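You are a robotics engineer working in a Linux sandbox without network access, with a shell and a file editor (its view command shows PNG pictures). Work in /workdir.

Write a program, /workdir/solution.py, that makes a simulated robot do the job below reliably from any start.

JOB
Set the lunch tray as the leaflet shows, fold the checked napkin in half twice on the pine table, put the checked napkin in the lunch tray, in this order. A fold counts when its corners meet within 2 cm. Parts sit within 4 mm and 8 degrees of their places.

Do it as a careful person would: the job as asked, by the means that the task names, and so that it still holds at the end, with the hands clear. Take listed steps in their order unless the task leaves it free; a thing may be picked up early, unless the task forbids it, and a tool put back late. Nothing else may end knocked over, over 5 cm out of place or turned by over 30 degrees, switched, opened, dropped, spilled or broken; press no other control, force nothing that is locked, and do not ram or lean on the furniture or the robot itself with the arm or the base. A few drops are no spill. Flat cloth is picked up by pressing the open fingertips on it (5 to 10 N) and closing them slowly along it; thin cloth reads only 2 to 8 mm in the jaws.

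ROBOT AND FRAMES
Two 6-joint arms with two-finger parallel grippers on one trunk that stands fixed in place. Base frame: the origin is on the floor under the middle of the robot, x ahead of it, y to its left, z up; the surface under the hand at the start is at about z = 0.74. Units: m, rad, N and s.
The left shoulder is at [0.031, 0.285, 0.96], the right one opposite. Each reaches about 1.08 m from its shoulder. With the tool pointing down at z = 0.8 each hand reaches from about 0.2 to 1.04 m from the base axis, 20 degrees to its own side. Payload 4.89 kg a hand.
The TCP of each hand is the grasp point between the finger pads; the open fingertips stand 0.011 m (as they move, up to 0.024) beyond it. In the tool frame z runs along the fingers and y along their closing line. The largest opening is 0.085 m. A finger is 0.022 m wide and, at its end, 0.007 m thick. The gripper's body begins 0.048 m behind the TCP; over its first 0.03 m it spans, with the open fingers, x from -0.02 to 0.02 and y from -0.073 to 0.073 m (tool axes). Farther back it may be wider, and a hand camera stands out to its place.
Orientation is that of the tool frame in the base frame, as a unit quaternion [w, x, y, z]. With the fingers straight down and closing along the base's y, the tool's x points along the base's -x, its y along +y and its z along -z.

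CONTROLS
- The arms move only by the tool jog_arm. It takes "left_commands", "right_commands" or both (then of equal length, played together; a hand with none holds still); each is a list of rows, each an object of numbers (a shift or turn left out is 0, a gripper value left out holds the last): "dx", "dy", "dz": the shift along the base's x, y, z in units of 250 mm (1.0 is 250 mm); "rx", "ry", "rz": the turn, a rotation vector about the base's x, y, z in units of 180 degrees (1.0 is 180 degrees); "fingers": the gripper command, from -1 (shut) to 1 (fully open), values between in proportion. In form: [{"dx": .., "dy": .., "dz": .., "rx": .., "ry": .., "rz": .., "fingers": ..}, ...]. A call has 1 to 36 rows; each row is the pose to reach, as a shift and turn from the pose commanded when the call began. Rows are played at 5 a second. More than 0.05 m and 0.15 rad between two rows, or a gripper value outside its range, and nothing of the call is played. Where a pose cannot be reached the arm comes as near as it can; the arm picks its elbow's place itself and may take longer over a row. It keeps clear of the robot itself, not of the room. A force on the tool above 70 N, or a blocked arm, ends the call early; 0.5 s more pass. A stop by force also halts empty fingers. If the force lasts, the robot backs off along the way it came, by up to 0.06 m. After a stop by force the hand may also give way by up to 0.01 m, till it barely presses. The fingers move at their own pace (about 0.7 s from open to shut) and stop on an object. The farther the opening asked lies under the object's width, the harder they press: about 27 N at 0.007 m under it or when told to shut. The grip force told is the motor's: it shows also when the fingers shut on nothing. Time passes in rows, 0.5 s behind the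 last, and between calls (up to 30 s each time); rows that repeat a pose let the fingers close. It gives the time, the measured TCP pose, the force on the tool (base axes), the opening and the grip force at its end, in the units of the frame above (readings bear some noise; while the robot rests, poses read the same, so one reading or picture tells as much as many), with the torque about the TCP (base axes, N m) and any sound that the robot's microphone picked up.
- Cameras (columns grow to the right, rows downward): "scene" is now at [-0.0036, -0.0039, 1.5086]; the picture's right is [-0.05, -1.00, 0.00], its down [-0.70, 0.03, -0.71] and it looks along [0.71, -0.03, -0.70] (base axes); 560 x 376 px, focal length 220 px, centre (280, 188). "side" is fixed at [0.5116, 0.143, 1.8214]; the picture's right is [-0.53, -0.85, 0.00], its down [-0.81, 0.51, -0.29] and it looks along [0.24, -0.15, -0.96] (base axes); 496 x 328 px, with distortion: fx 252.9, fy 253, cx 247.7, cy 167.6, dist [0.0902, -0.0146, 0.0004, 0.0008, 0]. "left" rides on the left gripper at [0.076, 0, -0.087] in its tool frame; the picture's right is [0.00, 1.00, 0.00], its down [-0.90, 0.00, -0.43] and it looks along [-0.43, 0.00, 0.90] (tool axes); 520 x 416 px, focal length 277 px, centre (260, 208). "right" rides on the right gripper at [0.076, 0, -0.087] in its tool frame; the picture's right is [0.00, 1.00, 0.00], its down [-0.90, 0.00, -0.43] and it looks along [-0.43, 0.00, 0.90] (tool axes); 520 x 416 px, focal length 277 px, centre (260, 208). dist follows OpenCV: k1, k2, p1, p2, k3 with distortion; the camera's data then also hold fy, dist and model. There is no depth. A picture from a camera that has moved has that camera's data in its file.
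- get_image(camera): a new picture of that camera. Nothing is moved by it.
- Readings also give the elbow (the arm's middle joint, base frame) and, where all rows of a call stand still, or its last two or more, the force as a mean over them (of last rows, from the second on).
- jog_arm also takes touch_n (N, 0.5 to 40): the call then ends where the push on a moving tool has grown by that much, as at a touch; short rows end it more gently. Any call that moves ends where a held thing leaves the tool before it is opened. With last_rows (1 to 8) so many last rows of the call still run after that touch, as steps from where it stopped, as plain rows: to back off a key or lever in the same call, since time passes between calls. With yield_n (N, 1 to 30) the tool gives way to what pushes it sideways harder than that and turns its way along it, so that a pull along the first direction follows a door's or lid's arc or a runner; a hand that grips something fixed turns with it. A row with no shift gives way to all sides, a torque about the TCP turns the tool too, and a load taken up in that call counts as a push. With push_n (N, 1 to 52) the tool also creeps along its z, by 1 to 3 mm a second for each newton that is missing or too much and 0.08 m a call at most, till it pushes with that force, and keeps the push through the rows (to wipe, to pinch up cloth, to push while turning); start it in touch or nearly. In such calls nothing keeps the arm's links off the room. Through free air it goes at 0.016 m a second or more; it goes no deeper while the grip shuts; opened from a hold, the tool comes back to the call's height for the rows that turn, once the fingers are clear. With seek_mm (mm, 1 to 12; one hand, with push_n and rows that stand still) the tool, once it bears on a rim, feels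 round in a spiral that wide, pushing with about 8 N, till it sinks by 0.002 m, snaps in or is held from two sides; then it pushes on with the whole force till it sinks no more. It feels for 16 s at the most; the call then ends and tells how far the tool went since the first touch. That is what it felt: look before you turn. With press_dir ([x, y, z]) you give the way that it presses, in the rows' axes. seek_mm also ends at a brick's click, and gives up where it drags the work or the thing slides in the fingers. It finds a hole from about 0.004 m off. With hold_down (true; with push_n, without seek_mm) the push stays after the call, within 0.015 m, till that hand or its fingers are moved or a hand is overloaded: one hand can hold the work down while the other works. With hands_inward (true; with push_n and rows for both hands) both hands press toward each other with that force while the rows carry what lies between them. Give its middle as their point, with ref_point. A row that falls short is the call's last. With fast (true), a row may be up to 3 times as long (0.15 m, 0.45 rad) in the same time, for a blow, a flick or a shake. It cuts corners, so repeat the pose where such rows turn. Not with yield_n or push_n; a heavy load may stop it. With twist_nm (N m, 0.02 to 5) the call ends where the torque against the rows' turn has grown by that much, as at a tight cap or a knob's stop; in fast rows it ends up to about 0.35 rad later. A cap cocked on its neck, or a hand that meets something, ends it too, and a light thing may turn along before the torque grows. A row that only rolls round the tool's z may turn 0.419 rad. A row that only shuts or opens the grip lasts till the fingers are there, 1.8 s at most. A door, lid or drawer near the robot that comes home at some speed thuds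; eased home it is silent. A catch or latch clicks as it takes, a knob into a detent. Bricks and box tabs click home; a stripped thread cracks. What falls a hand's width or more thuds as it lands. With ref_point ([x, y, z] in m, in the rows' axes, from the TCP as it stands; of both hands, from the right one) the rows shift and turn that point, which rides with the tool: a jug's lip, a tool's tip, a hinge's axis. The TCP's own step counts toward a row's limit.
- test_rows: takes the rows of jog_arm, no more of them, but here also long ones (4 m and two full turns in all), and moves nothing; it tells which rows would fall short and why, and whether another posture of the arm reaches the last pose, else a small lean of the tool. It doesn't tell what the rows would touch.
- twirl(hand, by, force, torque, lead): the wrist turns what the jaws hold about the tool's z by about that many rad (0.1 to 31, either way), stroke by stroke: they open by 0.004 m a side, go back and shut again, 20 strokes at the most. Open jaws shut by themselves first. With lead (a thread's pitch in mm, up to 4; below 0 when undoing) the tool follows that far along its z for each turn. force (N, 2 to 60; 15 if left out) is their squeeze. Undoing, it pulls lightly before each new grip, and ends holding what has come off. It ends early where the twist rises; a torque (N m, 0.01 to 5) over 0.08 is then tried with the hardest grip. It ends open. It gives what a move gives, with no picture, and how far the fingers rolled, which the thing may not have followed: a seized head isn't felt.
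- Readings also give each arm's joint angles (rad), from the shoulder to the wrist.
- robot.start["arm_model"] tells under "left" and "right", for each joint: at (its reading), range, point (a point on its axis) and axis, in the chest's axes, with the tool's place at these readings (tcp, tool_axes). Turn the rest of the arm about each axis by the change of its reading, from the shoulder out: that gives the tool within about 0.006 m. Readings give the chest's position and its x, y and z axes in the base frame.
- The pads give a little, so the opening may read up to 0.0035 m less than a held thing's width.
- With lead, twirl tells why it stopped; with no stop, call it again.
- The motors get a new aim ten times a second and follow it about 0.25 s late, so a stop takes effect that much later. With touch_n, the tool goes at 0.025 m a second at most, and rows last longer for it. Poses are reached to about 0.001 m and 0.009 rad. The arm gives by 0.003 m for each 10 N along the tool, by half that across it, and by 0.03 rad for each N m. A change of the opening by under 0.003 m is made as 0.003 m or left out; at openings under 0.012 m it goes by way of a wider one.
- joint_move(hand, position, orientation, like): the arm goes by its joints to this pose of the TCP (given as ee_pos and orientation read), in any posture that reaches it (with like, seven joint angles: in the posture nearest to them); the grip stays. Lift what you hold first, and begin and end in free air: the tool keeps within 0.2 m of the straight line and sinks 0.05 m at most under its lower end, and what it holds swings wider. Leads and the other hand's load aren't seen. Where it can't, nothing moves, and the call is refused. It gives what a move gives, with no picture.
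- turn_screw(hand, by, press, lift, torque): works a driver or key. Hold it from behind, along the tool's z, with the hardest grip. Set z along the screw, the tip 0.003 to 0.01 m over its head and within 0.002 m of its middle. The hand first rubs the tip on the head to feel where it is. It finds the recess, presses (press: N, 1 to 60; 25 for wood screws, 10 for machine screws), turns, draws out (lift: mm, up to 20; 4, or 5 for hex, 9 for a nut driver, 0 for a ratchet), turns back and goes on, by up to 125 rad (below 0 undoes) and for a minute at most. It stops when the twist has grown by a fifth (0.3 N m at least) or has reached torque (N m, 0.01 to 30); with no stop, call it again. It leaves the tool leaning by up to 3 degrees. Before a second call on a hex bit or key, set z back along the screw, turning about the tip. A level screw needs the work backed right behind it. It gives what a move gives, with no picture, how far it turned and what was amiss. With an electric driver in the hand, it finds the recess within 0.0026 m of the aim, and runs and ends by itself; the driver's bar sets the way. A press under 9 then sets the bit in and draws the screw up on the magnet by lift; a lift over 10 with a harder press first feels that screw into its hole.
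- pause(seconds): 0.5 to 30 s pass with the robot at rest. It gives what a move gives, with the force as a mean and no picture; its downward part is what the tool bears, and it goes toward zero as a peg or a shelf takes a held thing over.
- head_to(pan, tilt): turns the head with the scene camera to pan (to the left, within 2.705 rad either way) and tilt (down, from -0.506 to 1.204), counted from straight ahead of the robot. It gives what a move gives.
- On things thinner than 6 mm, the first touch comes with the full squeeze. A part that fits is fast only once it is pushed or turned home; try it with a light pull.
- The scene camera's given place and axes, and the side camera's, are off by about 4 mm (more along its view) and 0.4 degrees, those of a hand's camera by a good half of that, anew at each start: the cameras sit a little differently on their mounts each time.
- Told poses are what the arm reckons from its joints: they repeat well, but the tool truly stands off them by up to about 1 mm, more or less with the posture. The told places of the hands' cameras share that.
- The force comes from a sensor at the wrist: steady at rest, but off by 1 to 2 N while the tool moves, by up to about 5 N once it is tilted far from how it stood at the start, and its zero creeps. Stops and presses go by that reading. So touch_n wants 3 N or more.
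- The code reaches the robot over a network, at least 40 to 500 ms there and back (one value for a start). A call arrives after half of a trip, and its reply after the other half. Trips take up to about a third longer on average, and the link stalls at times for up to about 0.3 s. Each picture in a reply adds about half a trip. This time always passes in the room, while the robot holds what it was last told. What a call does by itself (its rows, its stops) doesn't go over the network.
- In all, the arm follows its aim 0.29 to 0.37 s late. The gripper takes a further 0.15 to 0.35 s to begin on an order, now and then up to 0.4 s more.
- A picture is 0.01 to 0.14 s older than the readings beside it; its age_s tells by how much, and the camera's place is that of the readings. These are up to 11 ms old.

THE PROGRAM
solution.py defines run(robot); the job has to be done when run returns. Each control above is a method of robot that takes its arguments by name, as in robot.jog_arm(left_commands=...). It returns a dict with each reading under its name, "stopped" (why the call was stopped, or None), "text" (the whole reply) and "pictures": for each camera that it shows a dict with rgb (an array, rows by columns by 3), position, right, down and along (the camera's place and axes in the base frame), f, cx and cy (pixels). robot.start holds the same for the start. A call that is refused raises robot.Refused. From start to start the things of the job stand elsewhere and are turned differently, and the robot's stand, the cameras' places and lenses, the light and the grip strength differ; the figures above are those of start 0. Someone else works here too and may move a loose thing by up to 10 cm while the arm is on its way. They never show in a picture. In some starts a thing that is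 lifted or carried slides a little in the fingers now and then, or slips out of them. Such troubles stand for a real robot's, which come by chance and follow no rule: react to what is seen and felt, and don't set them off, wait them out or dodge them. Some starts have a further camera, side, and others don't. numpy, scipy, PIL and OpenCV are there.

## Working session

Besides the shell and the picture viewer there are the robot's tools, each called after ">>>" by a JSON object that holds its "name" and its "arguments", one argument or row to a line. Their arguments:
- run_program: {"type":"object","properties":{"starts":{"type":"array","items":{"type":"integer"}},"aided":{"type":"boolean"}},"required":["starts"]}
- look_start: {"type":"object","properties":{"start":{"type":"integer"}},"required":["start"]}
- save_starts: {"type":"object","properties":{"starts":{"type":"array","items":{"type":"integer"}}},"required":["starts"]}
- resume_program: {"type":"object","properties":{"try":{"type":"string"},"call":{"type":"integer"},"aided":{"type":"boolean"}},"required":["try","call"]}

Start 0 reads:
t: 0.0
left_ee_pos: [0.6318, 0.1608, 1.0149]
left_orientation: [-0.001, -0.001, 1.0, 0.0]
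left_wrist_force: [0.0, 0.0, 0.0]
left_torque: [0.0, 0.0, 0.0]
left_finger_gap: 0.0851
left_grip_force: 0.1
left_joint angles: [0.211, 0.326, 0.0, 1.517, 1.843, 1.569, 0.211]
left_elbow: [0.1921, 0.3851, 1.3629]
right_ee_pos: [0.6533, -0.3587, 1.0428]
right_orientation: [0.0, -0.001, 1.0, -0.002]
right_wrist_force: [0.0, 0.0, 0.0]
right_torque: [0.0, 0.0, 0.0]
right_finger_gap: 0.0851
right_grip_force: 0.1
right_joint angles: [-0.124, 0.236, 0.0, 1.564, 1.801, 1.574, -0.124]
right_elbow: [0.1591, -0.425, 1.373]
chest position: [0.0, 0.0001, 0.9599]
chest axes: [[1.0, 0.0004, 0.0], [-0.0004, 1.0, 0.0], [0.0, 0.0, 1.0]]
head pan, tilt: [-0.047, 0.78]
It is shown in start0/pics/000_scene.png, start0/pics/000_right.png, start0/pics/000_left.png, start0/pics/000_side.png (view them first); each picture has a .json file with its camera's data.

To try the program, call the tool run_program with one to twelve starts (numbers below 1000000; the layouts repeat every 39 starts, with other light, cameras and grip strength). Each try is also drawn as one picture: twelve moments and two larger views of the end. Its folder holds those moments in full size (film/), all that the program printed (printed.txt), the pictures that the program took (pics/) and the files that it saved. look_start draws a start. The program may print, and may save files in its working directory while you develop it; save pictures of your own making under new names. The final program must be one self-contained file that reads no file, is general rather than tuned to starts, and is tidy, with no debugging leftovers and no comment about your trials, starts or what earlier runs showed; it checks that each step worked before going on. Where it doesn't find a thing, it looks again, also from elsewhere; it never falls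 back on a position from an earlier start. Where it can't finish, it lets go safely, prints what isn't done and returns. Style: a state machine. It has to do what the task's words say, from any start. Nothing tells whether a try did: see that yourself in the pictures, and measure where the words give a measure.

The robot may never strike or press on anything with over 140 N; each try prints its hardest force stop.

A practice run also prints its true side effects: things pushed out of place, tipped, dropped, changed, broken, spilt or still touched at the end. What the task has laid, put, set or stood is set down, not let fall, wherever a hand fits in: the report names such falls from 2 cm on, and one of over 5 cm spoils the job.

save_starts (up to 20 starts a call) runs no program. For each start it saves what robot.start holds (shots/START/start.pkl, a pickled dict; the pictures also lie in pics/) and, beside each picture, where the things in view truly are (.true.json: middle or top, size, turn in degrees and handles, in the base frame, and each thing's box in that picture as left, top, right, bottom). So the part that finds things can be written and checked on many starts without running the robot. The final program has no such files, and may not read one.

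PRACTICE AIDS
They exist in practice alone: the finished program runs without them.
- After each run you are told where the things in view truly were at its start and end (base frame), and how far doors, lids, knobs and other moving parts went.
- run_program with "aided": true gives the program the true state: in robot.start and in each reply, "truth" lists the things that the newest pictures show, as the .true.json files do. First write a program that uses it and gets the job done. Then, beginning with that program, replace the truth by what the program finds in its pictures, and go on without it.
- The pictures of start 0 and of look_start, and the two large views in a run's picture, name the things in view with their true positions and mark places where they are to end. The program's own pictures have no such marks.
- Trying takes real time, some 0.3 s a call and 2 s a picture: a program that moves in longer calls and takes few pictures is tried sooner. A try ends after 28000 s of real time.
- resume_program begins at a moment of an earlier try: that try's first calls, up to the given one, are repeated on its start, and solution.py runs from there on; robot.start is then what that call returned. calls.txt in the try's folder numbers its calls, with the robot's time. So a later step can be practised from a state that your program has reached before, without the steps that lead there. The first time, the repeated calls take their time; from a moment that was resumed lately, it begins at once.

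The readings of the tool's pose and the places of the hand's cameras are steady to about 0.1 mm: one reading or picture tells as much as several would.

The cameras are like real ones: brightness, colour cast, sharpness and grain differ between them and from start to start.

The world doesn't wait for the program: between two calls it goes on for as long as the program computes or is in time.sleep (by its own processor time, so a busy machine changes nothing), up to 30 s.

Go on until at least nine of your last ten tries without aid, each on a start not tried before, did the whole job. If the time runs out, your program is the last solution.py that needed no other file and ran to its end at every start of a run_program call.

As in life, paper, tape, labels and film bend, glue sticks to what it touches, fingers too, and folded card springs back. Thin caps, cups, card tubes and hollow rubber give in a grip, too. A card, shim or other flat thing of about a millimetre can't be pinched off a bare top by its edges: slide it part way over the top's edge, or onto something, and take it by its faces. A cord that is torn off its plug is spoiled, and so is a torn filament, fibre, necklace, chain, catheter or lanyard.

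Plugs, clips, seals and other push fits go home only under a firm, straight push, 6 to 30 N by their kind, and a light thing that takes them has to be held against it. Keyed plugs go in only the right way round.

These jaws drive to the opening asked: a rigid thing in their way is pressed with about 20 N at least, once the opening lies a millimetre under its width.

```bash
cd /workdir; ls -laR . | head -50; cat start0/pics/*.json; nproc; free -g; python3 -c "import cv2, scipy, numpy; print(cv2.__version__, scipy.__version__, numpy.__version__)"; python3 --version; pip list 2>/dev/null
```

```text
.:
total 16
drwxr-xr-x  4 agent agent 4096 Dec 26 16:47 .
drwxr-xr-x 22 root  root  4096 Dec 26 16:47 ..
drwxr-xr-x  2 agent agent 4096 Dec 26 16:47 pics
drwxr-xr-x  3 agent agent 4096 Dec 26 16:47 start0

./pics:
total 8
drwxr-xr-x 2 agent agent 4096 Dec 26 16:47 .
drwxr-xr-x 4 agent agent 4096 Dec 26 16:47 ..

./start0:
total 12
drwxr-xr-x 3 agent agent 4096 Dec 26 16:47 .
drwxr-xr-x 4 agent agent 4096 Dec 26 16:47 ..
drwxr-xr-x 2 agent agent 4096 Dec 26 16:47 pics

./start0/pics:
total 1212
drwxr-xr-x 2 agent agent   4096 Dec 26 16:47 .
drwxr-xr-x 3 agent agent   4096 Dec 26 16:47 ..
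-rw-r--r-- 1 agent agent    192 Jan  1  1970 000_left.json
-rw-r--r-- 1 agent agent 297704 Jan  1  1970 000_left.png
-rw-r--r-- 1 agent agent    195 Jan  1  1970 000_right.json
-rw-r--r-- 1 agent agent 334863 Jan  1  1970 000_right.png
-rw-r--r-- 1 agent agent    200 Jan  1  1970 000_scene.json
-rw-r--r-- 1 agent agent 339178 Jan  1  1970 000_scene.png
-rw-r--r-- 1 agent agent    276 Jan  1  1970 000_side.json
-rw-r--r-- 1 agent agent 240997 Jan  1  1970 000_side.png
{"position": [0.5563, 0.1608, 1.1029], "right": [-0.0025, 1.0, -0.0006], "down": [0.9029, 0.0025, 0.43], "along": [0.43, 0.0005, -0.9029], "f": 276.8, "cx": 260.0, "cy": 208.0, "age_s": 0.076}{"position": [0.5768, -0.3583, 1.1295], "right": [-0.002, 1.0, -0.0027], "down": [0.9019, 0.0029, 0.4318], "along": [0.4318, -0.0016, -0.902], "f": 276.8, "cx": 260.0, "cy": 208.0, "age_s": 0.07}{"position": [-0.0036, -0.0039, 1.5086], "right": [-0.0473, -0.9989, 0.0], "down": [-0.7024, 0.0333, -0.711], "along": [0.7102, -0.0337, -0.7032], "f": 219.5, "cx": 280.0, "cy": 188.0, "age_s": 0.089}{"position": [0.5116, 0.143, 1.8214], "right": [-0.5346, -0.8451, 0.0], "down": [-0.8089, 0.5117, -0.2896], "along": [0.2448, -0.1548, -0.9571], "f": 252.9, "cx": 247.7, "cy": 167.6, "fy": 253.0, "dist": [0.0902, -0.0146, 0.0004, 0.0008, 0], "model": "radial", "age_s": 0.084}2
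               total        used        free      shared  buff/cache   available
Mem:               3           0           3           0           0           3
Swap:              0           0           0
4.12.0 1.16.1 2.3.5
Python 3.13.15
```

View /workdir/start0/pics/000_scene.png

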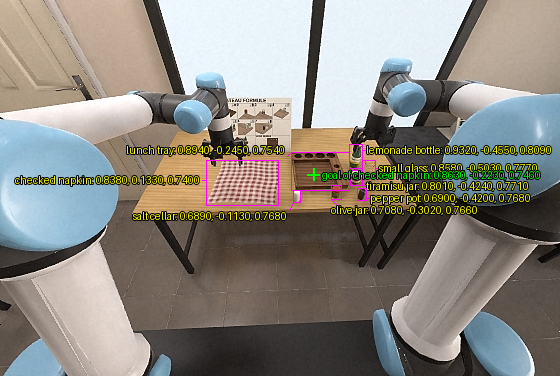

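View /workdir/start0/pics/000_right.png

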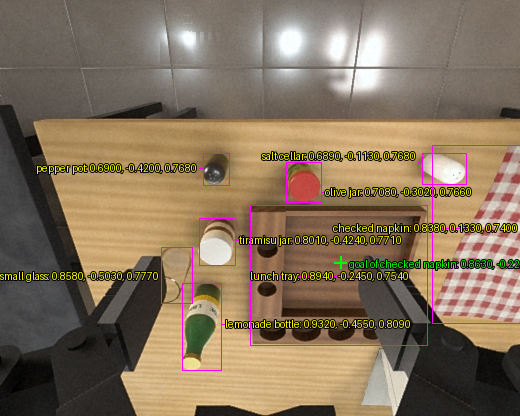

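View /workdir/start0/pics/000_left.png

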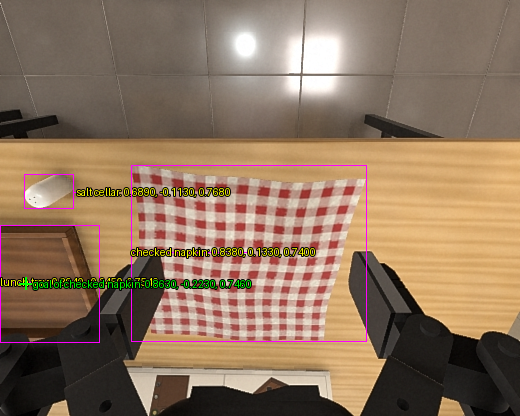

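View /workdir/start0/pics/000_side.png

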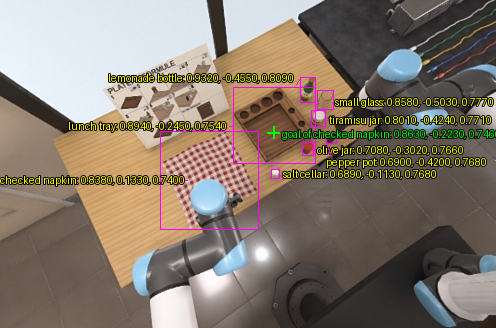

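>>> {"name": "save_starts", "arguments": {
  "starts": [0,1,2,3,4,5,6,7,8,9,10,11,12,13,14,15,16,17,18,19]
}}

```text
shots/0: start.pkl, pics/000_scene.true.json, pics/000_right.true.json, pics/000_left.true.json, pics/000_side.true.json
shots/1: start.pkl, pics/000_scene.true.json, pics/000_right.true.json, pics/000_left.true.json, pics/000_side.true.json
shots/2: start.pkl, pics/000_scene.true.json, pics/000_right.true.json, pics/000_left.true.json, pics/000_side.true.json
shots/3: start.pkl, pics/000_scene.true.json, pics/000_right.true.json, pics/000_left.true.json, pics/000_side.true.json
shots/4: start.pkl, pics/000_scene.true.json, pics/000_right.true.json, pics/000_left.true.json, pics/000_side.true.json
shots/5: start.pkl, pics/000_scene.true.json, pics/000_right.true.json, pics/000_left.true.json, pics/000_side.true.json
shots/6: start.pkl, pics/000_scene.true.json, pics/000_right.true.json, pics/000_left.true.json, pics/000_side.true.json
shots/7: start.pkl, pics/000_scene.true.json, pics/000_right.true.json, pics/000_left.true.json, pics/000_side.true.json
shots/8: start.pkl, pics/000_scene.true.json, pics/000_right.true.json, pics/000_left.true.json, pics/000_side.true.json
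shots/9: start.pkl, pics/000_scene.true.json, pics/000_right.true.json, pics/000_left.true.json, pics/000_side.true.json
shots/10: start.pkl, pics/000_scene.true.json, pics/000_right.true.json, pics/000_left.true.json, pics/000_side.true.json
shots/11: start.pkl, pics/000_scene.true.json, pics/000_right.true.json, pics/000_left.true.json, pics/000_side.true.json
shots/12: start.pkl, pics/000_scene.true.json, pics/000_right.true.json, pics/000_left.true.json, pics/000_side.true.json
shots/13: start.pkl, pics/000_scene.true.json, pics/000_right.true.json, pics/000_left.true.json, pics/000_side.true.json
shots/14: start.pkl, pics/000_scene.true.json, pics/000_right.true.json, pics/000_left.true.json, pics/000_side.true.json
shots/15: start.pkl, pics/000_scene.true.json, pics/000_right.true.json, pics/000_left.true.json, pics/000_side.true.json
shots/16: start.pkl, pics/000_scene.true.json, pics/000_right.true.json, pics/000_left.true.json, pics/000_side.true.json
shots/17: start.pkl, pics/000_scene.true.json, pics/000_right.true.json, pics/000_left.true.json, pics/000_side.true.json
shots/18: start.pkl, pics/000_scene.true.json, pics/000_right.true.json, pics/000_left.true.json, pics/000_side.true.json
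shots/19: start.pkl, pics/000_scene.true.json, pics/000_right.true.json, pics/000_left.true.json, pics/000_side.true.json
```

>>> {"name": "look_start", "arguments": {
  "start": 1
}}

```text
t: 0.0
left_ee_pos: [0.6042, 0.248, 1.0512]
left_orientation: [0.0, 0.0, 1.0, 0.0]
left_wrist_force: [0.0, 0.0, 0.0]
left_torque: [0.0, 0.0, 0.0]
left_finger_gap: 0.0853
left_grip_force: 0.0
left_joint angles: [0.07, 0.171, 0.0, 1.621, 1.791, 1.571, 0.07]
left_elbow: [0.131, 0.4082, 1.379]
right_ee_pos: [0.5485, -0.2443, 1.0002]
right_orientation: [0.001, 0.0, 1.0, 0.0]
right_wrist_force: [0.0, 0.0, 0.0]
right_torque: [0.0, 0.0, 0.0]
right_finger_gap: 0.0853
right_grip_force: 0.1
right_joint angles: [0.084, 0.084, 0.0, 1.855, 1.941, 1.571, 0.086]
right_elbow: [0.0951, -0.4101, 1.3828]
chest position: [0.0, 0.0001, 0.9601]
chest axes: [[1.0, 0.0, 0.0], [0.0, 1.0, 0.0], [0.0, 0.0, 1.0]]
head pan, tilt: [0.241, 0.892]
pictures: runs/002_start1/pics/000_scene.png, runs/002_start1/pics/000_right.png, runs/002_start1/pics/000_left.png, runs/002_start1/pics/000_side.png
```

>>> {"name": "save_starts", "arguments": {
  "starts": [20,21,22,23,24,25,26,27,28,29,30,31,32,33,34,35,36,37,38]
}}

```text
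shots/20: start.pkl, pics/000_scene.true.json, pics/000_right.true.json, pics/000_left.true.json, pics/000_side.true.json
shots/21: start.pkl, pics/000_scene.true.json, pics/000_right.true.json, pics/000_left.true.json, pics/000_side.true.json
shots/22: start.pkl, pics/000_scene.true.json, pics/000_right.true.json, pics/000_left.true.json, pics/000_side.true.json
shots/23: start.pkl, pics/000_scene.true.json, pics/000_right.true.json, pics/000_left.true.json, pics/000_side.true.json
shots/24: start.pkl, pics/000_scene.true.json, pics/000_right.true.json, pics/000_left.true.json, pics/000_side.true.json
shots/25: start.pkl, pics/000_scene.true.json, pics/000_right.true.json, pics/000_left.true.json, pics/000_side.true.json
shots/26: start.pkl, pics/000_scene.true.json, pics/000_right.true.json, pics/000_left.true.json, pics/000_side.true.json
shots/27: start.pkl, pics/000_scene.true.json, pics/000_right.true.json, pics/000_left.true.json, pics/000_side.true.json
shots/28: start.pkl, pics/000_scene.true.json, pics/000_right.true.json, pics/000_left.true.json, pics/000_side.true.json
shots/29: start.pkl, pics/000_scene.true.json, pics/000_right.true.json, pics/000_left.true.json, pics/000_side.true.json
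shots/30: start.pkl, pics/000_scene.true.json, pics/000_right.true.json, pics/000_left.true.json, pics/000_side.true.json
shots/31: start.pkl, pics/000_scene.true.json, pics/000_right.true.json, pics/000_left.true.json, pics/000_side.true.json
shots/32: start.pkl, pics/000_scene.true.json, pics/000_right.true.json, pics/000_left.true.json, pics/000_side.true.json
shots/33: start.pkl, pics/000_scene.true.json, pics/000_right.true.json, pics/000_left.true.json, pics/000_side.true.json
shots/34: start.pkl, pics/000_scene.true.json, pics/000_right.true.json, pics/000_left.true.json, pics/000_side.true.json
shots/35: start.pkl, pics/000_scene.true.json, pics/000_right.true.json, pics/000_left.true.json, pics/000_side.true.json
shots/36: start.pkl, pics/000_scene.true.json, pics/000_right.true.json, pics/000_left.true.json, pics/000_side.true.json
shots/37: start.pkl, pics/000_scene.true.json, pics/000_right.true.json, pics/000_left.true.json, pics/000_side.true.json
shots/38: start.pkl, pics/000_scene.true.json, pics/000_right.true.json, pics/000_left.true.json, pics/000_side.true.json
```

```bash
cd /workdir; ls shots/0 shots/0/pics; cat shots/0/pics/000_scene.true.json; echo; python3 -c "
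import pickle
d=pickle.load(open('shots/0/start.pkl','rb'))
for k,v in d.items():
    if k!='pictures': print(k, repr(v))
print(d['pictures'].keys(), {k:v for k,v in d['pictures']['left'].items() if k!='rgb'})
"
```

```text
shots/0:
pics
start.pkl

shots/0/pics:
000_left.json
000_left.png
000_left.true.json
000_right.json
000_right.png
000_right.true.json
000_scene.json
000_scene.png
000_scene.true.json
000_side.json
000_side.png
000_side.true.json
{"time_s": 0.0, "things": [{"name": "olive jar", "centre": [0.708, -0.302, 0.766], "size": [0.041, 0.041, 0.052], "yaw": -108.0, "tilt": 0, "foot_top_z": [0.74, 0.792], "box": [331, 185, 341, 199]}, {"name": "tiramisu jar", "centre": [0.801, -0.424, 0.771], "size": [0.047, 0.047, 0.062], "yaw": -95.0, "tilt": 0, "foot_top_z": [0.74, 0.802], "box": [350, 170, 362, 185]}, {"name": "small glass", "centre": [0.858, -0.503, 0.777], "size": [0.052, 0.052, 0.075], "yaw": -84.0, "tilt": 0, "foot_top_z": [0.74, 0.815], "box": [362, 160, 375, 178]}, {"name": "lemonade bottle", "centre": [0.932, -0.455, 0.809], "size": [0.048, 0.048, 0.138], "yaw": 72.0, "tilt": 0, "foot_top_z": [0.74, 0.878], "box": [349, 144, 362, 168]}, {"name": "salt cellar", "centre": [0.689, -0.113, 0.768], "size": [0.03, 0.03, 0.056], "yaw": 22.0, "tilt": 0, "foot_top_z": [0.74, 0.796], "box": [293, 190, 300, 202]}, {"name": "pepper pot", "centre": [0.69, -0.42, 0.768], "size": [0.03, 0.03, 0.056], "yaw": -117.0, "tilt": 0, "foot_top_z": [0.74, 0.796], "box": [357, 188, 366, 200]}, {"name": "checked napkin", "centre": [0.838, 0.133, 0.74], "corners": [[0.663, -0.012, 0.741], [0.985, -0.039, 0.741], [1.005, 0.284, 0.741], [0.683, 0.311, 0.741]], "top_z": 0.743, "own_corners": [[0.683, 0.311, 0.741], [0.663, -0.012, 0.741], [0.985, -0.039, 0.741], [1.005, 0.284, 0.741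]], "lies_open": 1.0, "box": [206, 160, 278, 205]}, {"name": "pine table", "top": [0.992, -0.02, 0.74], "size": [1.29, 0.71], "yaw": -90.0}, {"name": "lunch tray", "top": [0.863, -0.223, 0.746], "size": [0.2, 0.2], "yaw": -90.0}, {"name": "lunch tray", "centre": [0.894, -0.245, 0.754], "size": [0.26, 0.278, 0.028], "yaw": -90.0, "tilt": 0, "foot_top_z": [0.74, 0.768], "box": [291, 152, 349, 190]}]}
stopped None
text 't: 0.0\nleft_ee_pos: [0.6318, 0.1608, 1.0149]\nleft_orientation: [-0.001, -0.001, 1.0, 0.0]\nleft_wrist_force: [0.0, 0.0, 0.0]\nleft_torque: [0.0, 0.0, 0.0]\nleft_finger_gap: 0.0851\nleft_grip_force: 0.1\nleft_joint angles: [0.211, 0.326, 0.0, 1.517, 1.843, 1.569, 0.211]\nleft_elbow: [0.1921, 0.3851, 1.3629]\nright_ee_pos: [0.6533, -0.3587, 1.0428]\nright_orientation: [0.0, -0.001, 1.0, -0.002]\nright_wrist_force: [0.0, 0.0, 0.0]\nright_torque: [0.0, 0.0, 0.0]\nright_finger_gap: 0.0851\nright_grip_force: 0.1\nright_joint angles: [-0.124, 0.236, 0.0, 1.564, 1.801, 1.574, -0.124]\nright_elbow: [0.1591, -0.425, 1.373]\nchest position: [0.0, 0.0001, 0.9599]\nchest axes: [[1.0, 0.0004, 0.0], [-0.0004, 1.0, 0.0], [0.0, 0.0, 1.0]]\nhead pan, tilt: [-0.047, 0.78]'
t 0.0
left_ee_pos [0.6318, 0.1608, 1.0149]
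left_orientation [-0.001, -0.001, 1.0, 0.0]
left_wrist_force [0.0, 0.0, 0.0]
left_torque [0.0, 0.0, 0.0]
left_finger_gap 0.0851
left_grip_force 0.1
left_joint angles [0.211, 0.326, 0.0, 1.517, 1.843, 1.569, 0.211]
left_elbow [0.1921, 0.3851, 1.3629]
right_ee_pos [0.6533, -0.3587, 1.0428]
right_orientation [0.0, -0.001, 1.0, -0.002]
right_wrist_force [0.0, 0.0, 0.0]
right_torque [0.0, 0.0, 0.0]
right_finger_gap 0.0851
right_grip_force 0.1
right_joint angles [-0.124, 0.236, 0.0, 1.564, 1.801, 1.574, -0.124]
right_elbow [0.1591, -0.425, 1.373]
chest position [0.0, 0.0001, 0.9599]
chest axes [[1.0, 0.0004, 0.0], [-0.0004, 1.0, 0.0], [0.0, 0.0, 1.0]]
head pan, tilt [-0.047, 0.78]
arm_model {'left': {'at': [0.21049, 0.3262, 0.0, 1.51704, 1.84237, 1.56992, 0.21171], 'range': [[-2.96706, 2.96706], [-1.65806, 1.95477], [0.0, 0.0], [0.03491, 2.86234], [-1.15192, 4.76475], [-2.96706, 2.96706], [-3.05433, 3.05433]], 'point': [[0.06, 0.42, 0.0], [0.0312, 0.285, 0.0], [0.0312, 0.285, 0.0], [0.1917, 0.3847, 0.4026], [0.561, 0.3058, 0.2971], [0.5344, 0.1816, 0.2971], [0.6321, 0.1607, 0.197]], 'axis': [[0.0, 0.0, -1.0], [0.2089, 0.9779, 0.0], [0.0, 0.0, 0.0], [0.2089, 0.9779, 0.0], [-0.2089, -0.9779, 0.0], [0.9779, -0.2089, -0.001], [0.0011, 0.0007, 1.0]], 'slides': [False, False, False, False, False, False, False], 'tcp': [0.6319, 0.1606, 0.0549], 'tool_axes': [[-1.0, -0.0013, 0.0011], [-0.0013, 1.0, -0.0007], [-0.0011, -0.0007, -1.0]]}, 'right': {'at': [-0.12322, 0.23527, 0.0, 1.56399, 1.80048, 1.57359, -0.12392], 'range': [[-2.96706, 2.96706], [-1.65806, 1.95477], [0.0, 0.0], [0.03491, 2.86234], [-1.15192, 4.76475], [-2.96706, 2.96706], [-3.05433, 3.05433]], 'point': [[0.06, -0.42, 0.0], [0.077, -0.283, 0.0], [0.077, -0.283, 0.0], [0.1592, -0.4252, 0.4133], [0.5381, -0.4721, 0.3245],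 [0.5537, -0.3461, 0.3245], [0.653, -0.3587, 0.2246]], 'axis': [[0.0, 0.0, 1.0], [0.1229, 0.9924, 0.0], [0.0, 0.0, 0.0], [0.1229, 0.9924, 0.0], [-0.1229, -0.9924, 0.0], [-0.9924, 0.1229, -0.0012], [0.0009, -0.0029, -1.0]], 'slides': [False, False, False, False, False, False, False], 'tcp': [0.6532, -0.3591, 0.0826], 'tool_axes': [[-1.0, -0.0008, -0.0009], [-0.0008, 1.0, -0.0029], [0.0009, -0.0029, -1.0]]}}
dict_keys(['scene', 'right', 'left', 'side']) {'position': array([0.5563, 0.1608, 1.1029]), 'right': array([-2.5e-03,  1.0e+00, -6.0e-04]), 'down': array([0.9029, 0.0025, 0.43  ]), 'along': array([ 4.300e-01,  5.000e-04, -9.029e-01]), 'f': 276.8, 'cx': 260.0, 'cy': 208.0, 'age_s': 0.076}
```

```bash
cd /workdir; cat > tools_truth.py <<'E'
import json,glob
def truth(s):
    out={}
    for f in glob.glob(f'shots/{s}/pics/*.true.json'):
        for t in json.load(open(f))['things']:
            n=t['name']+('_top' if 'top' in t else '')
            out[n]=t
    return out
if __name__=='__main__':
    for s in range(39):
        T=truth(s)
        print('==',s, [f.split('_')[-1] for f in glob.glob(f'shots/{s}/pics/*.png')])
        for n,t in T.items():
            if 'corners' in t: print('  ',n,t['centre'],[c[:2] for c in t['own_corners']],t['top_z'])
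            else: print('  ',n,t.get('centre',t.get('top')),t['size'],t['yaw'])
E
python3 tools_truth.py | head -230
```

```text
== 0 ['scene.png', 'left.png', 'right.png', 'side.png']
   olive jar [0.708, -0.302, 0.766] [0.041, 0.041, 0.052] -108.0
   tiramisu jar [0.801, -0.424, 0.771] [0.047, 0.047, 0.062] -95.0
   small glass [0.858, -0.503, 0.777] [0.052, 0.052, 0.075] -84.0
   lemonade bottle [0.932, -0.455, 0.809] [0.048, 0.048, 0.138] 72.0
   salt cellar [0.689, -0.113, 0.768] [0.03, 0.03, 0.056] 22.0
   pepper pot [0.69, -0.42, 0.768] [0.03, 0.03, 0.056] -117.0
   checked napkin [0.838, 0.133, 0.74] [[0.683, 0.311], [0.663, -0.012], [0.985, -0.039], [1.005, 0.284]] 0.743
   pine table_top [0.992, -0.02, 0.74] [1.29, 0.71] -90.0
   lunch tray_top [0.863, -0.223, 0.746] [0.2, 0.2] -90.0
   lunch tray [0.894, -0.245, 0.754] [0.26, 0.278, 0.028] -90.0
== 1 ['scene.png', 'left.png', 'right.png', 'side.png']
   olive jar [0.554, -0.02, 0.766] [0.041, 0.041, 0.052] -29.0
   tiramisu jar [0.531, 0.063, 0.771] [0.047, 0.047, 0.062] 170.0
   small glass [0.855, -0.295, 0.777] [0.052, 0.052, 0.075] 55.0
   lemonade bottle [0.617, -0.249, 0.809] [0.048, 0.048, 0.138] 132.0
   salt cellar [0.57, -0.083, 0.768] [0.03, 0.03, 0.056] 156.0
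   pepper pot [0.534, -0.156, 0.768] [0.03, 0.03, 0.056] 136.0
   checked napkin [0.714, 0.37, 0.74] [[0.578, 0.563], [0.525, 0.244], [0.843, 0.185], [0.895, 0.504]] 0.743
   pine table_top [0.842, 0.18, 0.74] [1.29, 0.71] -90.0
   lunch tray_top [0.713, -0.023, 0.746] [0.2, 0.2] -90.0
   lunch tray [0.744, -0.045, 0.754] [0.26, 0.278, 0.028] -90.0
== 2 ['scene.png', 'left.png', 'right.png', 'side.png']
   olive jar [0.555, -0.007, 0.766] [0.041, 0.041, 0.052] 163.0
   tiramisu jar [0.675, -0.296, 0.771] [0.047, 0.047, 0.062] -157.0
   small glass [0.881, -0.418, 0.777] [0.052, 0.052, 0.075] -56.0
   lemonade bottle [0.637, -0.374, 0.809] [0.048, 0.048, 0.138] 116.0
   salt cellar [0.753, -0.314, 0.768] [0.03, 0.03, 0.056] -166.0
   pepper pot [0.531, -0.127, 0.768] [0.03, 0.03, 0.056] -122.0
   checked napkin [0.737, 0.284, 0.74] [[0.6, 0.477], [0.549, 0.157], [0.866, 0.1], [0.918, 0.419]] 0.743
   pine table_top [0.842, 0.13, 0.74] [1.29, 0.71] -90.0
   lunch tray_top [0.713, -0.073, 0.746] [0.2, 0.2] -90.0
   lunch tray [0.744, -0.095, 0.754] [0.26, 0.278, 0.028] -90.0
== 3 ['scene.png', 'left.png', 'right.png', 'side.png']
   olive jar [0.659, -0.158, 0.766] [0.041, 0.041, 0.052] -105.0
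   tiramisu jar [0.636, -0.045, 0.771] [0.047, 0.047, 0.062] -65.0
   small glass [0.753, -0.34, 0.777] [0.052, 0.052, 0.075] 170.0
   lemonade bottle [0.62, -0.357, 0.809] [0.048, 0.048, 0.138] 137.0
   salt cellar [0.91, -0.352, 0.768] [0.03, 0.03, 0.056] -33.0
   pepper pot [0.616, 0.129, 0.768] [0.03, 0.03, 0.056] 23.0
   checked napkin [0.856, 0.211, 0.74] [[0.673, 0.36], [0.707, 0.039], [1.029, 0.067], [0.994, 0.389]] 0.743
   pine table_top [0.942, 0.08, 0.74] [1.29, 0.71] -90.0
   lunch tray_top [0.813, -0.123, 0.746] [0.2, 0.2] -90.0
== 4 ['scene.png', 'left.png', 'right.png', 'side.png']
   olive jar [0.563, -0.043, 0.766] [0.041, 0.041, 0.052] -111.0
   tiramisu jar [0.584, 0.066, 0.771] [0.047, 0.047, 0.062] 125.0
   small glass [0.746, -0.319, 0.777] [0.052, 0.052, 0.075] -148.0
   lemonade bottle [0.881, -0.256, 0.809] [0.048, 0.048, 0.138] -165.0
   salt cellar [0.621, -0.066, 0.768] [0.03, 0.03, 0.056] -88.0
   pepper pot [0.7, -0.234, 0.768] [0.03, 0.03, 0.056] 63.0
   checked napkin [0.794, 0.347, 0.74] [[0.645, 0.531], [0.614, 0.209], [0.935, 0.171], [0.966, 0.493]] 0.743
   pine table_top [0.892, 0.18, 0.74] [1.29, 0.71] -90.0
   lunch tray_top [0.763, -0.023, 0.746] [0.2, 0.2] -90.0
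   lunch tray [0.794, -0.045, 0.754] [0.26, 0.278, 0.028] -90.0
== 5 ['scene.png', 'left.png', 'right.png', 'side.png']
   olive jar [0.705, -0.045, 0.766] [0.041, 0.041, 0.052] 41.0
   tiramisu jar [0.696, -0.162, 0.771] [0.047, 0.047, 0.062] 2.0
   small glass [0.749, -0.422, 0.777] [0.052, 0.052, 0.075] -67.0
   lemonade bottle [0.74, -0.329, 0.809] [0.048, 0.048, 0.138] 175.0
   salt cellar [0.837, -0.384, 0.768] [0.03, 0.03, 0.056] 131.0
   pepper pot [0.941, -0.312, 0.768] [0.03, 0.03, 0.056] -166.0
   checked napkin [0.879, 0.206, 0.74] [[0.677, 0.329], [0.756, 0.015], [1.07, 0.088], [0.991, 0.401]] 0.743
   pine table_top [0.992, 0.08, 0.74] [1.29, 0.71] -90.0
   lunch tray_top [0.863, -0.123, 0.746] [0.2, 0.2] -90.0
== 6 ['scene.png', 'left.png', 'right.png', 'side.png']
   olive jar [0.689, -0.285, 0.766] [0.041, 0.041, 0.052] -69.0
   tiramisu jar [0.698, -0.13, 0.771] [0.047, 0.047, 0.062] -162.0
   small glass [0.704, -0.372, 0.777] [0.052, 0.052, 0.075] -97.0
   lemonade bottle [1.004, -0.46, 0.809] [0.048, 0.048, 0.138] 180.0
   salt cellar [0.878, -0.46, 0.768] [0.03, 0.03, 0.056] 176.0
   pepper pot [0.69, -0.464, 0.768] [0.03, 0.03, 0.056] -78.0
   checked napkin [0.842, 0.132, 0.74] [[0.652, 0.272], [0.701, -0.047], [1.021, -0.005], [0.972, 0.315]] 0.743
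   pine table_top [0.992, -0.02, 0.74] [1.29, 0.71] -90.0
   lunch tray_top [0.863, -0.223, 0.746] [0.2, 0.2] -90.0
   lunch tray [0.894, -0.245, 0.754] [0.26, 0.278, 0.028] -90.0
== 7 ['scene.png', 'left.png', 'right.png', 'side.png']
   olive jar [0.664, -0.081, 0.766] [0.041, 0.041, 0.052] 2.0
   tiramisu jar [0.621, 0.028, 0.771] [0.047, 0.047, 0.062] -172.0
   small glass [0.753, -0.282, 0.777] [0.052, 0.052, 0.075] -161.0
   lemonade bottle [0.645, -0.305, 0.809] [0.048, 0.048, 0.138] 139.0
   salt cellar [0.788, -0.362, 0.768] [0.03, 0.03, 0.056] -26.0
   pepper pot [1.029, -0.295, 0.768] [0.03, 0.03, 0.056] -88.0
   checked napkin [0.819, 0.269, 0.74] [[0.63, 0.41], [0.677, 0.091], [0.997, 0.132], [0.95, 0.451]] 0.743
   pine table_top [0.942, 0.13, 0.74] [1.29, 0.71] -90.0
   lunch tray_top [0.813, -0.073, 0.746] [0.2, 0.2] -90.0
   lunch tray [0.844, -0.095, 0.754] [0.26, 0.278, 0.028] -90.0
== 8 ['scene.png', 'left.png', 'right.png', 'side.png']
   olive jar [0.845, -0.286, 0.766] [0.041, 0.041, 0.052] 148.0
   tiramisu jar [0.658, -0.001, 0.771] [0.047, 0.047, 0.062] -97.0
   small glass [0.692, -0.254, 0.777] [0.052, 0.052, 0.075] 95.0
   lemonade bottle [0.729, -0.342, 0.809] [0.048, 0.048, 0.138] -99.0
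   salt cellar [0.943, -0.252, 0.768] [0.03, 0.03, 0.056] -84.0
   pepper pot [0.605, -0.19, 0.768] [0.03, 0.03, 0.056] 132.0
   checked napkin [0.783, 0.3, 0.74] [[0.617, 0.468], [0.617, 0.145], [0.939, 0.139], [0.939, 0.462]] 0.743
   pine table_top [0.942, 0.18, 0.74] [1.29, 0.71] -90.0
   lunch tray_top [0.813, -0.023, 0.746] [0.2, 0.2] -90.0
   lunch tray [0.844, -0.045, 0.754] [0.26, 0.278, 0.028] -90.0
== 9 ['scene.png', 'left.png', 'right.png', 'side.png']
   olive jar [0.665, -0.434, 0.766] [0.041, 0.041, 0.052] 159.0
   tiramisu jar [0.646, -0.243, 0.771] [0.047, 0.047, 0.062] -2.0
   small glass [0.723, -0.342, 0.777] [0.052, 0.052, 0.075] 23.0
   lemonade bottle [0.862, -0.354, 0.809] [0.048, 0.048, 0.138] -94.0
   salt cellar [0.936, -0.471, 0.768] [0.03, 0.03, 0.056] -146.0
   pepper pot [0.649, -0.147, 0.768] [0.03, 0.03, 0.056] -162.0
   checked napkin [0.773, 0.223, 0.74] [[0.61, 0.392], [0.605, 0.07], [0.928, 0.059], [0.932, 0.382]] 0.743
   pine table_top [0.942, 0.08, 0.74] [1.29, 0.71] -90.0
   lunch tray_top [0.813, -0.123, 0.746] [0.2, 0.2] -90.0
   lunch tray [0.844, -0.145, 0.754] [0.26, 0.278, 0.028] -90.0
== 10 ['scene.png', 'left.png', 'right.png', 'side.png']
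   olive jar [0.597, -0.219, 0.766] [0.041, 0.041, 0.052] 28.0
   tiramisu jar [0.592, -0.079, 0.771] [0.047, 0.047, 0.062] -93.0
   small glass [0.947, -0.443, 0.777] [0.052, 0.052, 0.075] -53.0
   lemonade bottle [0.748, -0.38, 0.809] [0.048, 0.048, 0.138] -124.0
   salt cellar [0.579, -0.332, 0.768] [0.03, 0.03, 0.056] 92.0
   pepper pot [0.816, -0.476, 0.768] [0.03, 0.03, 0.056] -53.0
   checked napkin [0.737, 0.179, 0.74] [[0.543, 0.314], [0.602, -0.004], [0.921, 0.049], [0.861, 0.367]] 0.743
   pine table_top [0.892, 0.03, 0.74] [1.29, 0.71] -90.0
   lunch tray_top [0.763, -0.173, 0.746] [0.2, 0.2] -90.0
   lunch tray [0.794, -0.195, 0.754] [0.26, 0.278, 0.028] -90.0
== 11 ['scene.png', 'left.png', 'right.png', 'side.png']
   olive jar [0.631, -0.333, 0.766] [0.041, 0.041, 0.052] -105.0
   tiramisu jar [0.596, -0.091, 0.771] [0.047, 0.047, 0.062] -83.0
   small glass [0.777, -0.394, 0.777] [0.052, 0.052, 0.075] 115.0
   lemonade bottle [0.899, -0.452, 0.809] [0.048, 0.048, 0.138] 117.0
   salt cellar [0.9, -0.365, 0.768] [0.03, 0.03, 0.056] 26.0
   pepper pot [0.604, -0.178, 0.768] [0.03, 0.03, 0.056] 105.0
   checked napkin [0.773, 0.235, 0.74] [[0.584, 0.376], [0.632, 0.057], [0.952, 0.099], [0.903, 0.419]] 0.743
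   pine table_top [0.892, 0.08, 0.74] [1.29, 0.71] -90.0
   lunch tray_top [0.763, -0.123, 0.746] [0.2, 0.2] -90.0
   lunch tray [0.794, -0.145, 0.754] [0.26, 0.278, 0.028] -90.0
== 12 ['scene.png', 'left.png', 'right.png', 'side.png']
   olive jar [0.698, -0.07, 0.766] [0.041, 0.041, 0.052] -90.0
   tiramisu jar [0.706, -0.006, 0.771] [0.047, 0.047, 0.062] -104.0
   small glass [0.761, -0.367, 0.777] [0.052, 0.052, 0.075] 0.0
   lemonade bottle [0.853, -0.308, 0.809] [0.048, 0.048, 0.138] 100.0
   salt cellar [0.931, -0.274, 0.768] [0.03, 0.03, 0.056] -76.0
   pepper pot [0.695, -0.166, 0.768] [0.03, 0.03, 0.056] 124.0
   checked napkin [0.874, 0.277, 0.74] [[0.759, 0.484], [0.673, 0.172], [0.982, 0.079], [1.069, 0.391]] 0.743
   pine table_top [0.992, 0.13, 0.74] [1.29, 0.71] -90.0
   lunch tray_top [0.863, -0.073, 0.746] [0.2, 0.2] -90.0
== 13 ['scene.png', 'left.png', 'right.png', 'side.png']
   olive jar [0.658, 0.061, 0.766] [0.041, 0.041, 0.052] -59.0
   tiramisu jar [0.656, -0.19, 0.771] [0.047, 0.047, 0.062] -35.0
   small glass [0.906, -0.266, 0.777] [0.052, 0.052, 0.075] 177.0
   lemonade bottle [0.748, -0.327, 0.809] [0.048, 0.048, 0.138] -121.0
   salt cellar [0.971, -0.281, 0.768] [0.03, 0.03, 0.056] -143.0
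   pepper pot [0.741, -0.237, 0.768] [0.03, 0.03, 0.056] -125.0
   checked napkin [0.825, 0.338, 0.74] [[0.628, 0.468], [0.695, 0.152], [1.012, 0.213], [0.944, 0.529]] 0.743
   pine table_top [0.942, 0.18, 0.74] [1.29, 0.71] -90.0
   lunch tray_top [0.813, -0.023, 0.746] [0.2, 0.2] -90.0
== 14 ['scene.png', 'left.png', 'right.png', 'side.png']
   olive jar [0.643, -0.15, 0.766] [0.041, 0.041, 0.052] -24.0
   tiramisu jar [0.734, -0.526, 0.771] [0.047, 0.047, 0.062] -43.0
   small glass [0.682, -0.435, 0.777] [0.052, 0.052, 0.075] 12.0
   lemonade bottle [0.861, -0.543, 0.809] [0.048, 0.048, 0.138] 162.0
   salt cellar [0.969, -0.422, 0.768] [0.03, 0.03, 0.056] 113.0
   pepper pot [0.9, -0.42, 0.768] [0.03, 0.03, 0.056] 61.0
   checked napkin [0.784, 0.124, 0.74] [[0.59, 0.259], [0.648, -0.059], [0.967, -0.007], [0.909, 0.311]] 0.743
   pine table_top [0.942, -0.02, 0.74] [1.29, 0.71] -90.0
   lunch tray_top [0.813, -0.223, 0.746] [0.2, 0.2] -90.0
   lunch tray [0.844, -0.245, 0.754] [0.26, 0.278, 0.028] -90.0
== 15 ['scene.png', 'left.png', 'right.png', 'side.png']
   olive jar [0.654, 0.051, 0.766] [0.041, 0.041, 0.052] -82.0
   tiramisu jar [0.619, -0.145, 0.771] [0.047, 0.047, 0.062] -15.0
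   small glass [0.646, -0.315, 0.777] [0.052, 0.052, 0.075] 114.0
   lemonade bottle [0.823, -0.359, 0.809] [0.048, 0.048, 0.138] 42.0
   salt cellar [0.771, -0.273, 0.768] [0.03, 0.03, 0.056] 55.0
   pepper pot [0.635, -0.233, 0.768] [0.03, 0.03, 0.056] -136.0
   checked napkin [0.813, 0.28, 0.74] [[0.683, 0.477], [0.62, 0.16], [0.936, 0.091], [0.998, 0.408]] 0.743
   pine table_top [0.942, 0.13, 0.74] [1.29, 0.71] -90.0
   lunch tray_top [0.813, -0.073, 0.746] [0.2, 0.2] -90.0
   lunch tray [0.844, -0.095, 0.754] [0.26, 0.278, 0.028] -90.0
== 16 ['scene.png', 'left.png', 'right.png', 'side.png']
   olive jar [0.69, -0.35, 0.766] [0.041, 0.041, 0.052] 99.0
   tiramisu jar [0.698, -0.135, 0.771] [0.047, 0.047, 0.062] -131.0
   small glass [0.937, -0.471, 0.777] [0.052, 0.052, 0.075] -117.0
   lemonade bottle [0.952, -0.383, 0.809] [0.048, 0.048, 0.138] -106.0
   salt cellar [0.674, -0.265, 0.768] [0.03, 0.03, 0.056] -32.0
   pepper pot [0.771, -0.473, 0.768] [0.03, 0.03, 0.056] -137.0
   checked napkin [0.867, 0.175, 0.74] [[0.702, 0.342], [0.701, 0.02], [1.024, 0.013], [1.024, 0.336]] 0.743
   pine table_top [0.992, 0.03, 0.74] [1.29, 0.71] -90.0
   lunch tray_top [0.863, -0.173, 0.746] [0.2, 0.2] -90.0
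   lunch tray [0.894, -0.195, 0.754] [0.26, 0.278, 0.028] -90.0
== 17 ['scene.png', 'left.png', 'right.png', 'side.png']
   olive jar [0.569, -0.483, 0.766] [0.041, 0.041, 0.052] -28.0
   tiramisu jar [0.547, -0.122, 0.771] [0.047, 0.047, 0.062] -64.0
   small glass [0.558, -0.406, 0.777] [0.052, 0.052, 0.075] -90.0
   lemonade bottle [0.823, -0.479, 0.809] [0.048, 0.048, 0.138] 50.0
   salt cellar [0.523, -0.271, 0.768] [0.03, 0.03, 0.056] -81.0
   pepper pot [0.655, -0.425, 0.768] [0.03, 0.03, 0.056] 121.0
   checked napkin [0.742, 0.099, 0.74] [[0.543, 0.225], [0.615, -0.09], [0.931, -0.024], [0.858, 0.291]] 0.743
   pine table_top [0.842, -0.02, 0.74] [1.29, 0.71] -90.0
   lunch tray_top [0.713, -0.223, 0.746] [0.2, 0.2] -90.0
   lunch tray [0.744, -0.245, 0.754] [0.26, 0.278, 0.028] -90.0
== 18 ['scene.png', 'left.png', 'right.png', 'side.png']
   olive jar [0.589, -0.348, 0.766] [0.041, 0.041, 0.052] 166.0
   tiramisu jar [0.544, -0.04, 0.771] [0.047, 0.047, 0.062] 24.0
   small glass [0.588, -0.421, 0.777] [0.052, 0.052, 0.075] -95.0
   lemonade bottle [0.789, -0.385, 0.809] [0.048, 0.048, 0.138] 47.0
   salt cellar [0.706, -0.325, 0.768] [0.03, 0.03, 0.056] 158.0
   pepper pot [0.531, -0.266, 0.768] [0.03, 0.03, 0.056] -74.0
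   checked napkin [0.695, 0.271, 0.74] [[0.544, 0.453], [0.517, 0.131], [0.838, 0.097], [0.865, 0.419]] 0.743
   pine table_top [0.842, 0.08, 0.74] [1.29, 0.71] -90.0
   lunch tray_top [0.713, -0.123, 0.746] [0.2, 0.2] -90.0
   lunch tray [0.744, -0.145, 0.754] [0.26, 0.278, 0.028] -90.0
== 19 ['scene.png', 'left.png', 'right.png', 'side.png']
   olive jar [0.649, -0.255, 0.766] [0.041, 0.041, 0.052] 39.0
   tiramisu jar [0.643, -0.132, 0.771] [0.047, 0.047, 0.062] -28.0
   small glass [0.771, -0.328, 0.777] [0.052, 0.052, 0.075] 178.0
   lemonade bottle [0.874, -0.414, 0.809] [0.048, 0.048, 0.138] -91.0
   salt cellar [0.753, -0.405, 0.768] [0.03, 0.03, 0.056] -141.0
   pepper pot [0.666, -0.332, 0.768] [0.03, 0.03, 0.056] -118.0
   checked napkin [0.844, 0.235, 0.74] [[0.653, 0.374], [0.705, 0.055], [1.025, 0.102], [0.972, 0.42]] 0.743
   pine table_top [0.942, 0.08, 0.74] [1.29, 0.71] -90.0
   lunch tray_top [0.813, -0.123, 0.746] [0.2, 0.2] -90.0
== 20 ['scene.png', 'left.png', 'right.png', 'side.png']
   olive jar [0.905, -0.373, 0.766] [0.041, 0.041, 0.052] 111.0
   tiramisu jar [0.664, 0.059, 0.771] [0.047, 0.047, 0.062] -63.0
   small glass [0.686, -0.265, 0.777] [0.052, 0.052, 0.075] 138.0
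   lemonade bottle [0.858, -0.453, 0.809] [0.048, 0.048, 0.138] -159.0
   salt cellar [0.703, -0.353, 0.768] [0.03, 0.03, 0.056] 30.0
   pepper pot [0.7, -0.163, 0.768] [0.03, 0.03, 0.056] 128.0
   checked napkin [0.837, 0.173, 0.74] [[0.661, 0.328], [0.684, 0.008], [1.003, 0.022], [0.983, 0.345]] 0.742
   pine table_top [0.992, 0.08, 0.74] [1.29, 0.71] -90.0
   lunch tray_top [0.863, -0.123, 0.746] [0.2, 0.2] -90.0
== 21 ['scene.png', 'left.png', 'right.png', 'side.png']
   olive jar [0.649, -0.087, 0.766] [0.041, 0.041, 0.052] -108.0
   tiramisu jar [0.636, 0.004, 0.771] [0.047, 0.047, 0.062] -74.0
   small glass [0.753, -0.412, 0.777] [0.052, 0.052, 0.075] 0.0
   lemonade bottle [0.87, -0.406, 0.809] [0.048, 0.048, 0.138] 129.0Traceback (most recent call last):
  File "/workdir/tools_truth.py", line 15, in <module>
    else: print('  ',n,t.get('centre',t.get('top')),t['size'],t['yaw'])
          ~~~~~^^^^^^^^^^^^^^^^^^^^^^^^^^^^^^^^^^^^^^^^^^^^^^^^^^^^^^^^
BrokenPipeError: [Errno 32] Broken pipe
```

```bash
cd /workdir; mkdir -p tmp; python3 -c "
from PIL import Image
for k in range(2):
    W=Image.new('RGB',(5*400,4*280))
    for i in range(20):
        s=k*20+i
        if s>38: break
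        im=Image.open(f'shots/{s}/pics/000_scene.png')
        w,h=im.size
        im=im.crop((w*0.2,h*0.05,w*0.8,h*0.7)).resize((400,280),Image.LANCZOS)
        W.paste(im,((i%5)*400,(i//5)*280))
    W.save(f'tmp/m{k}.png')
"
```

```text
(no output)
```

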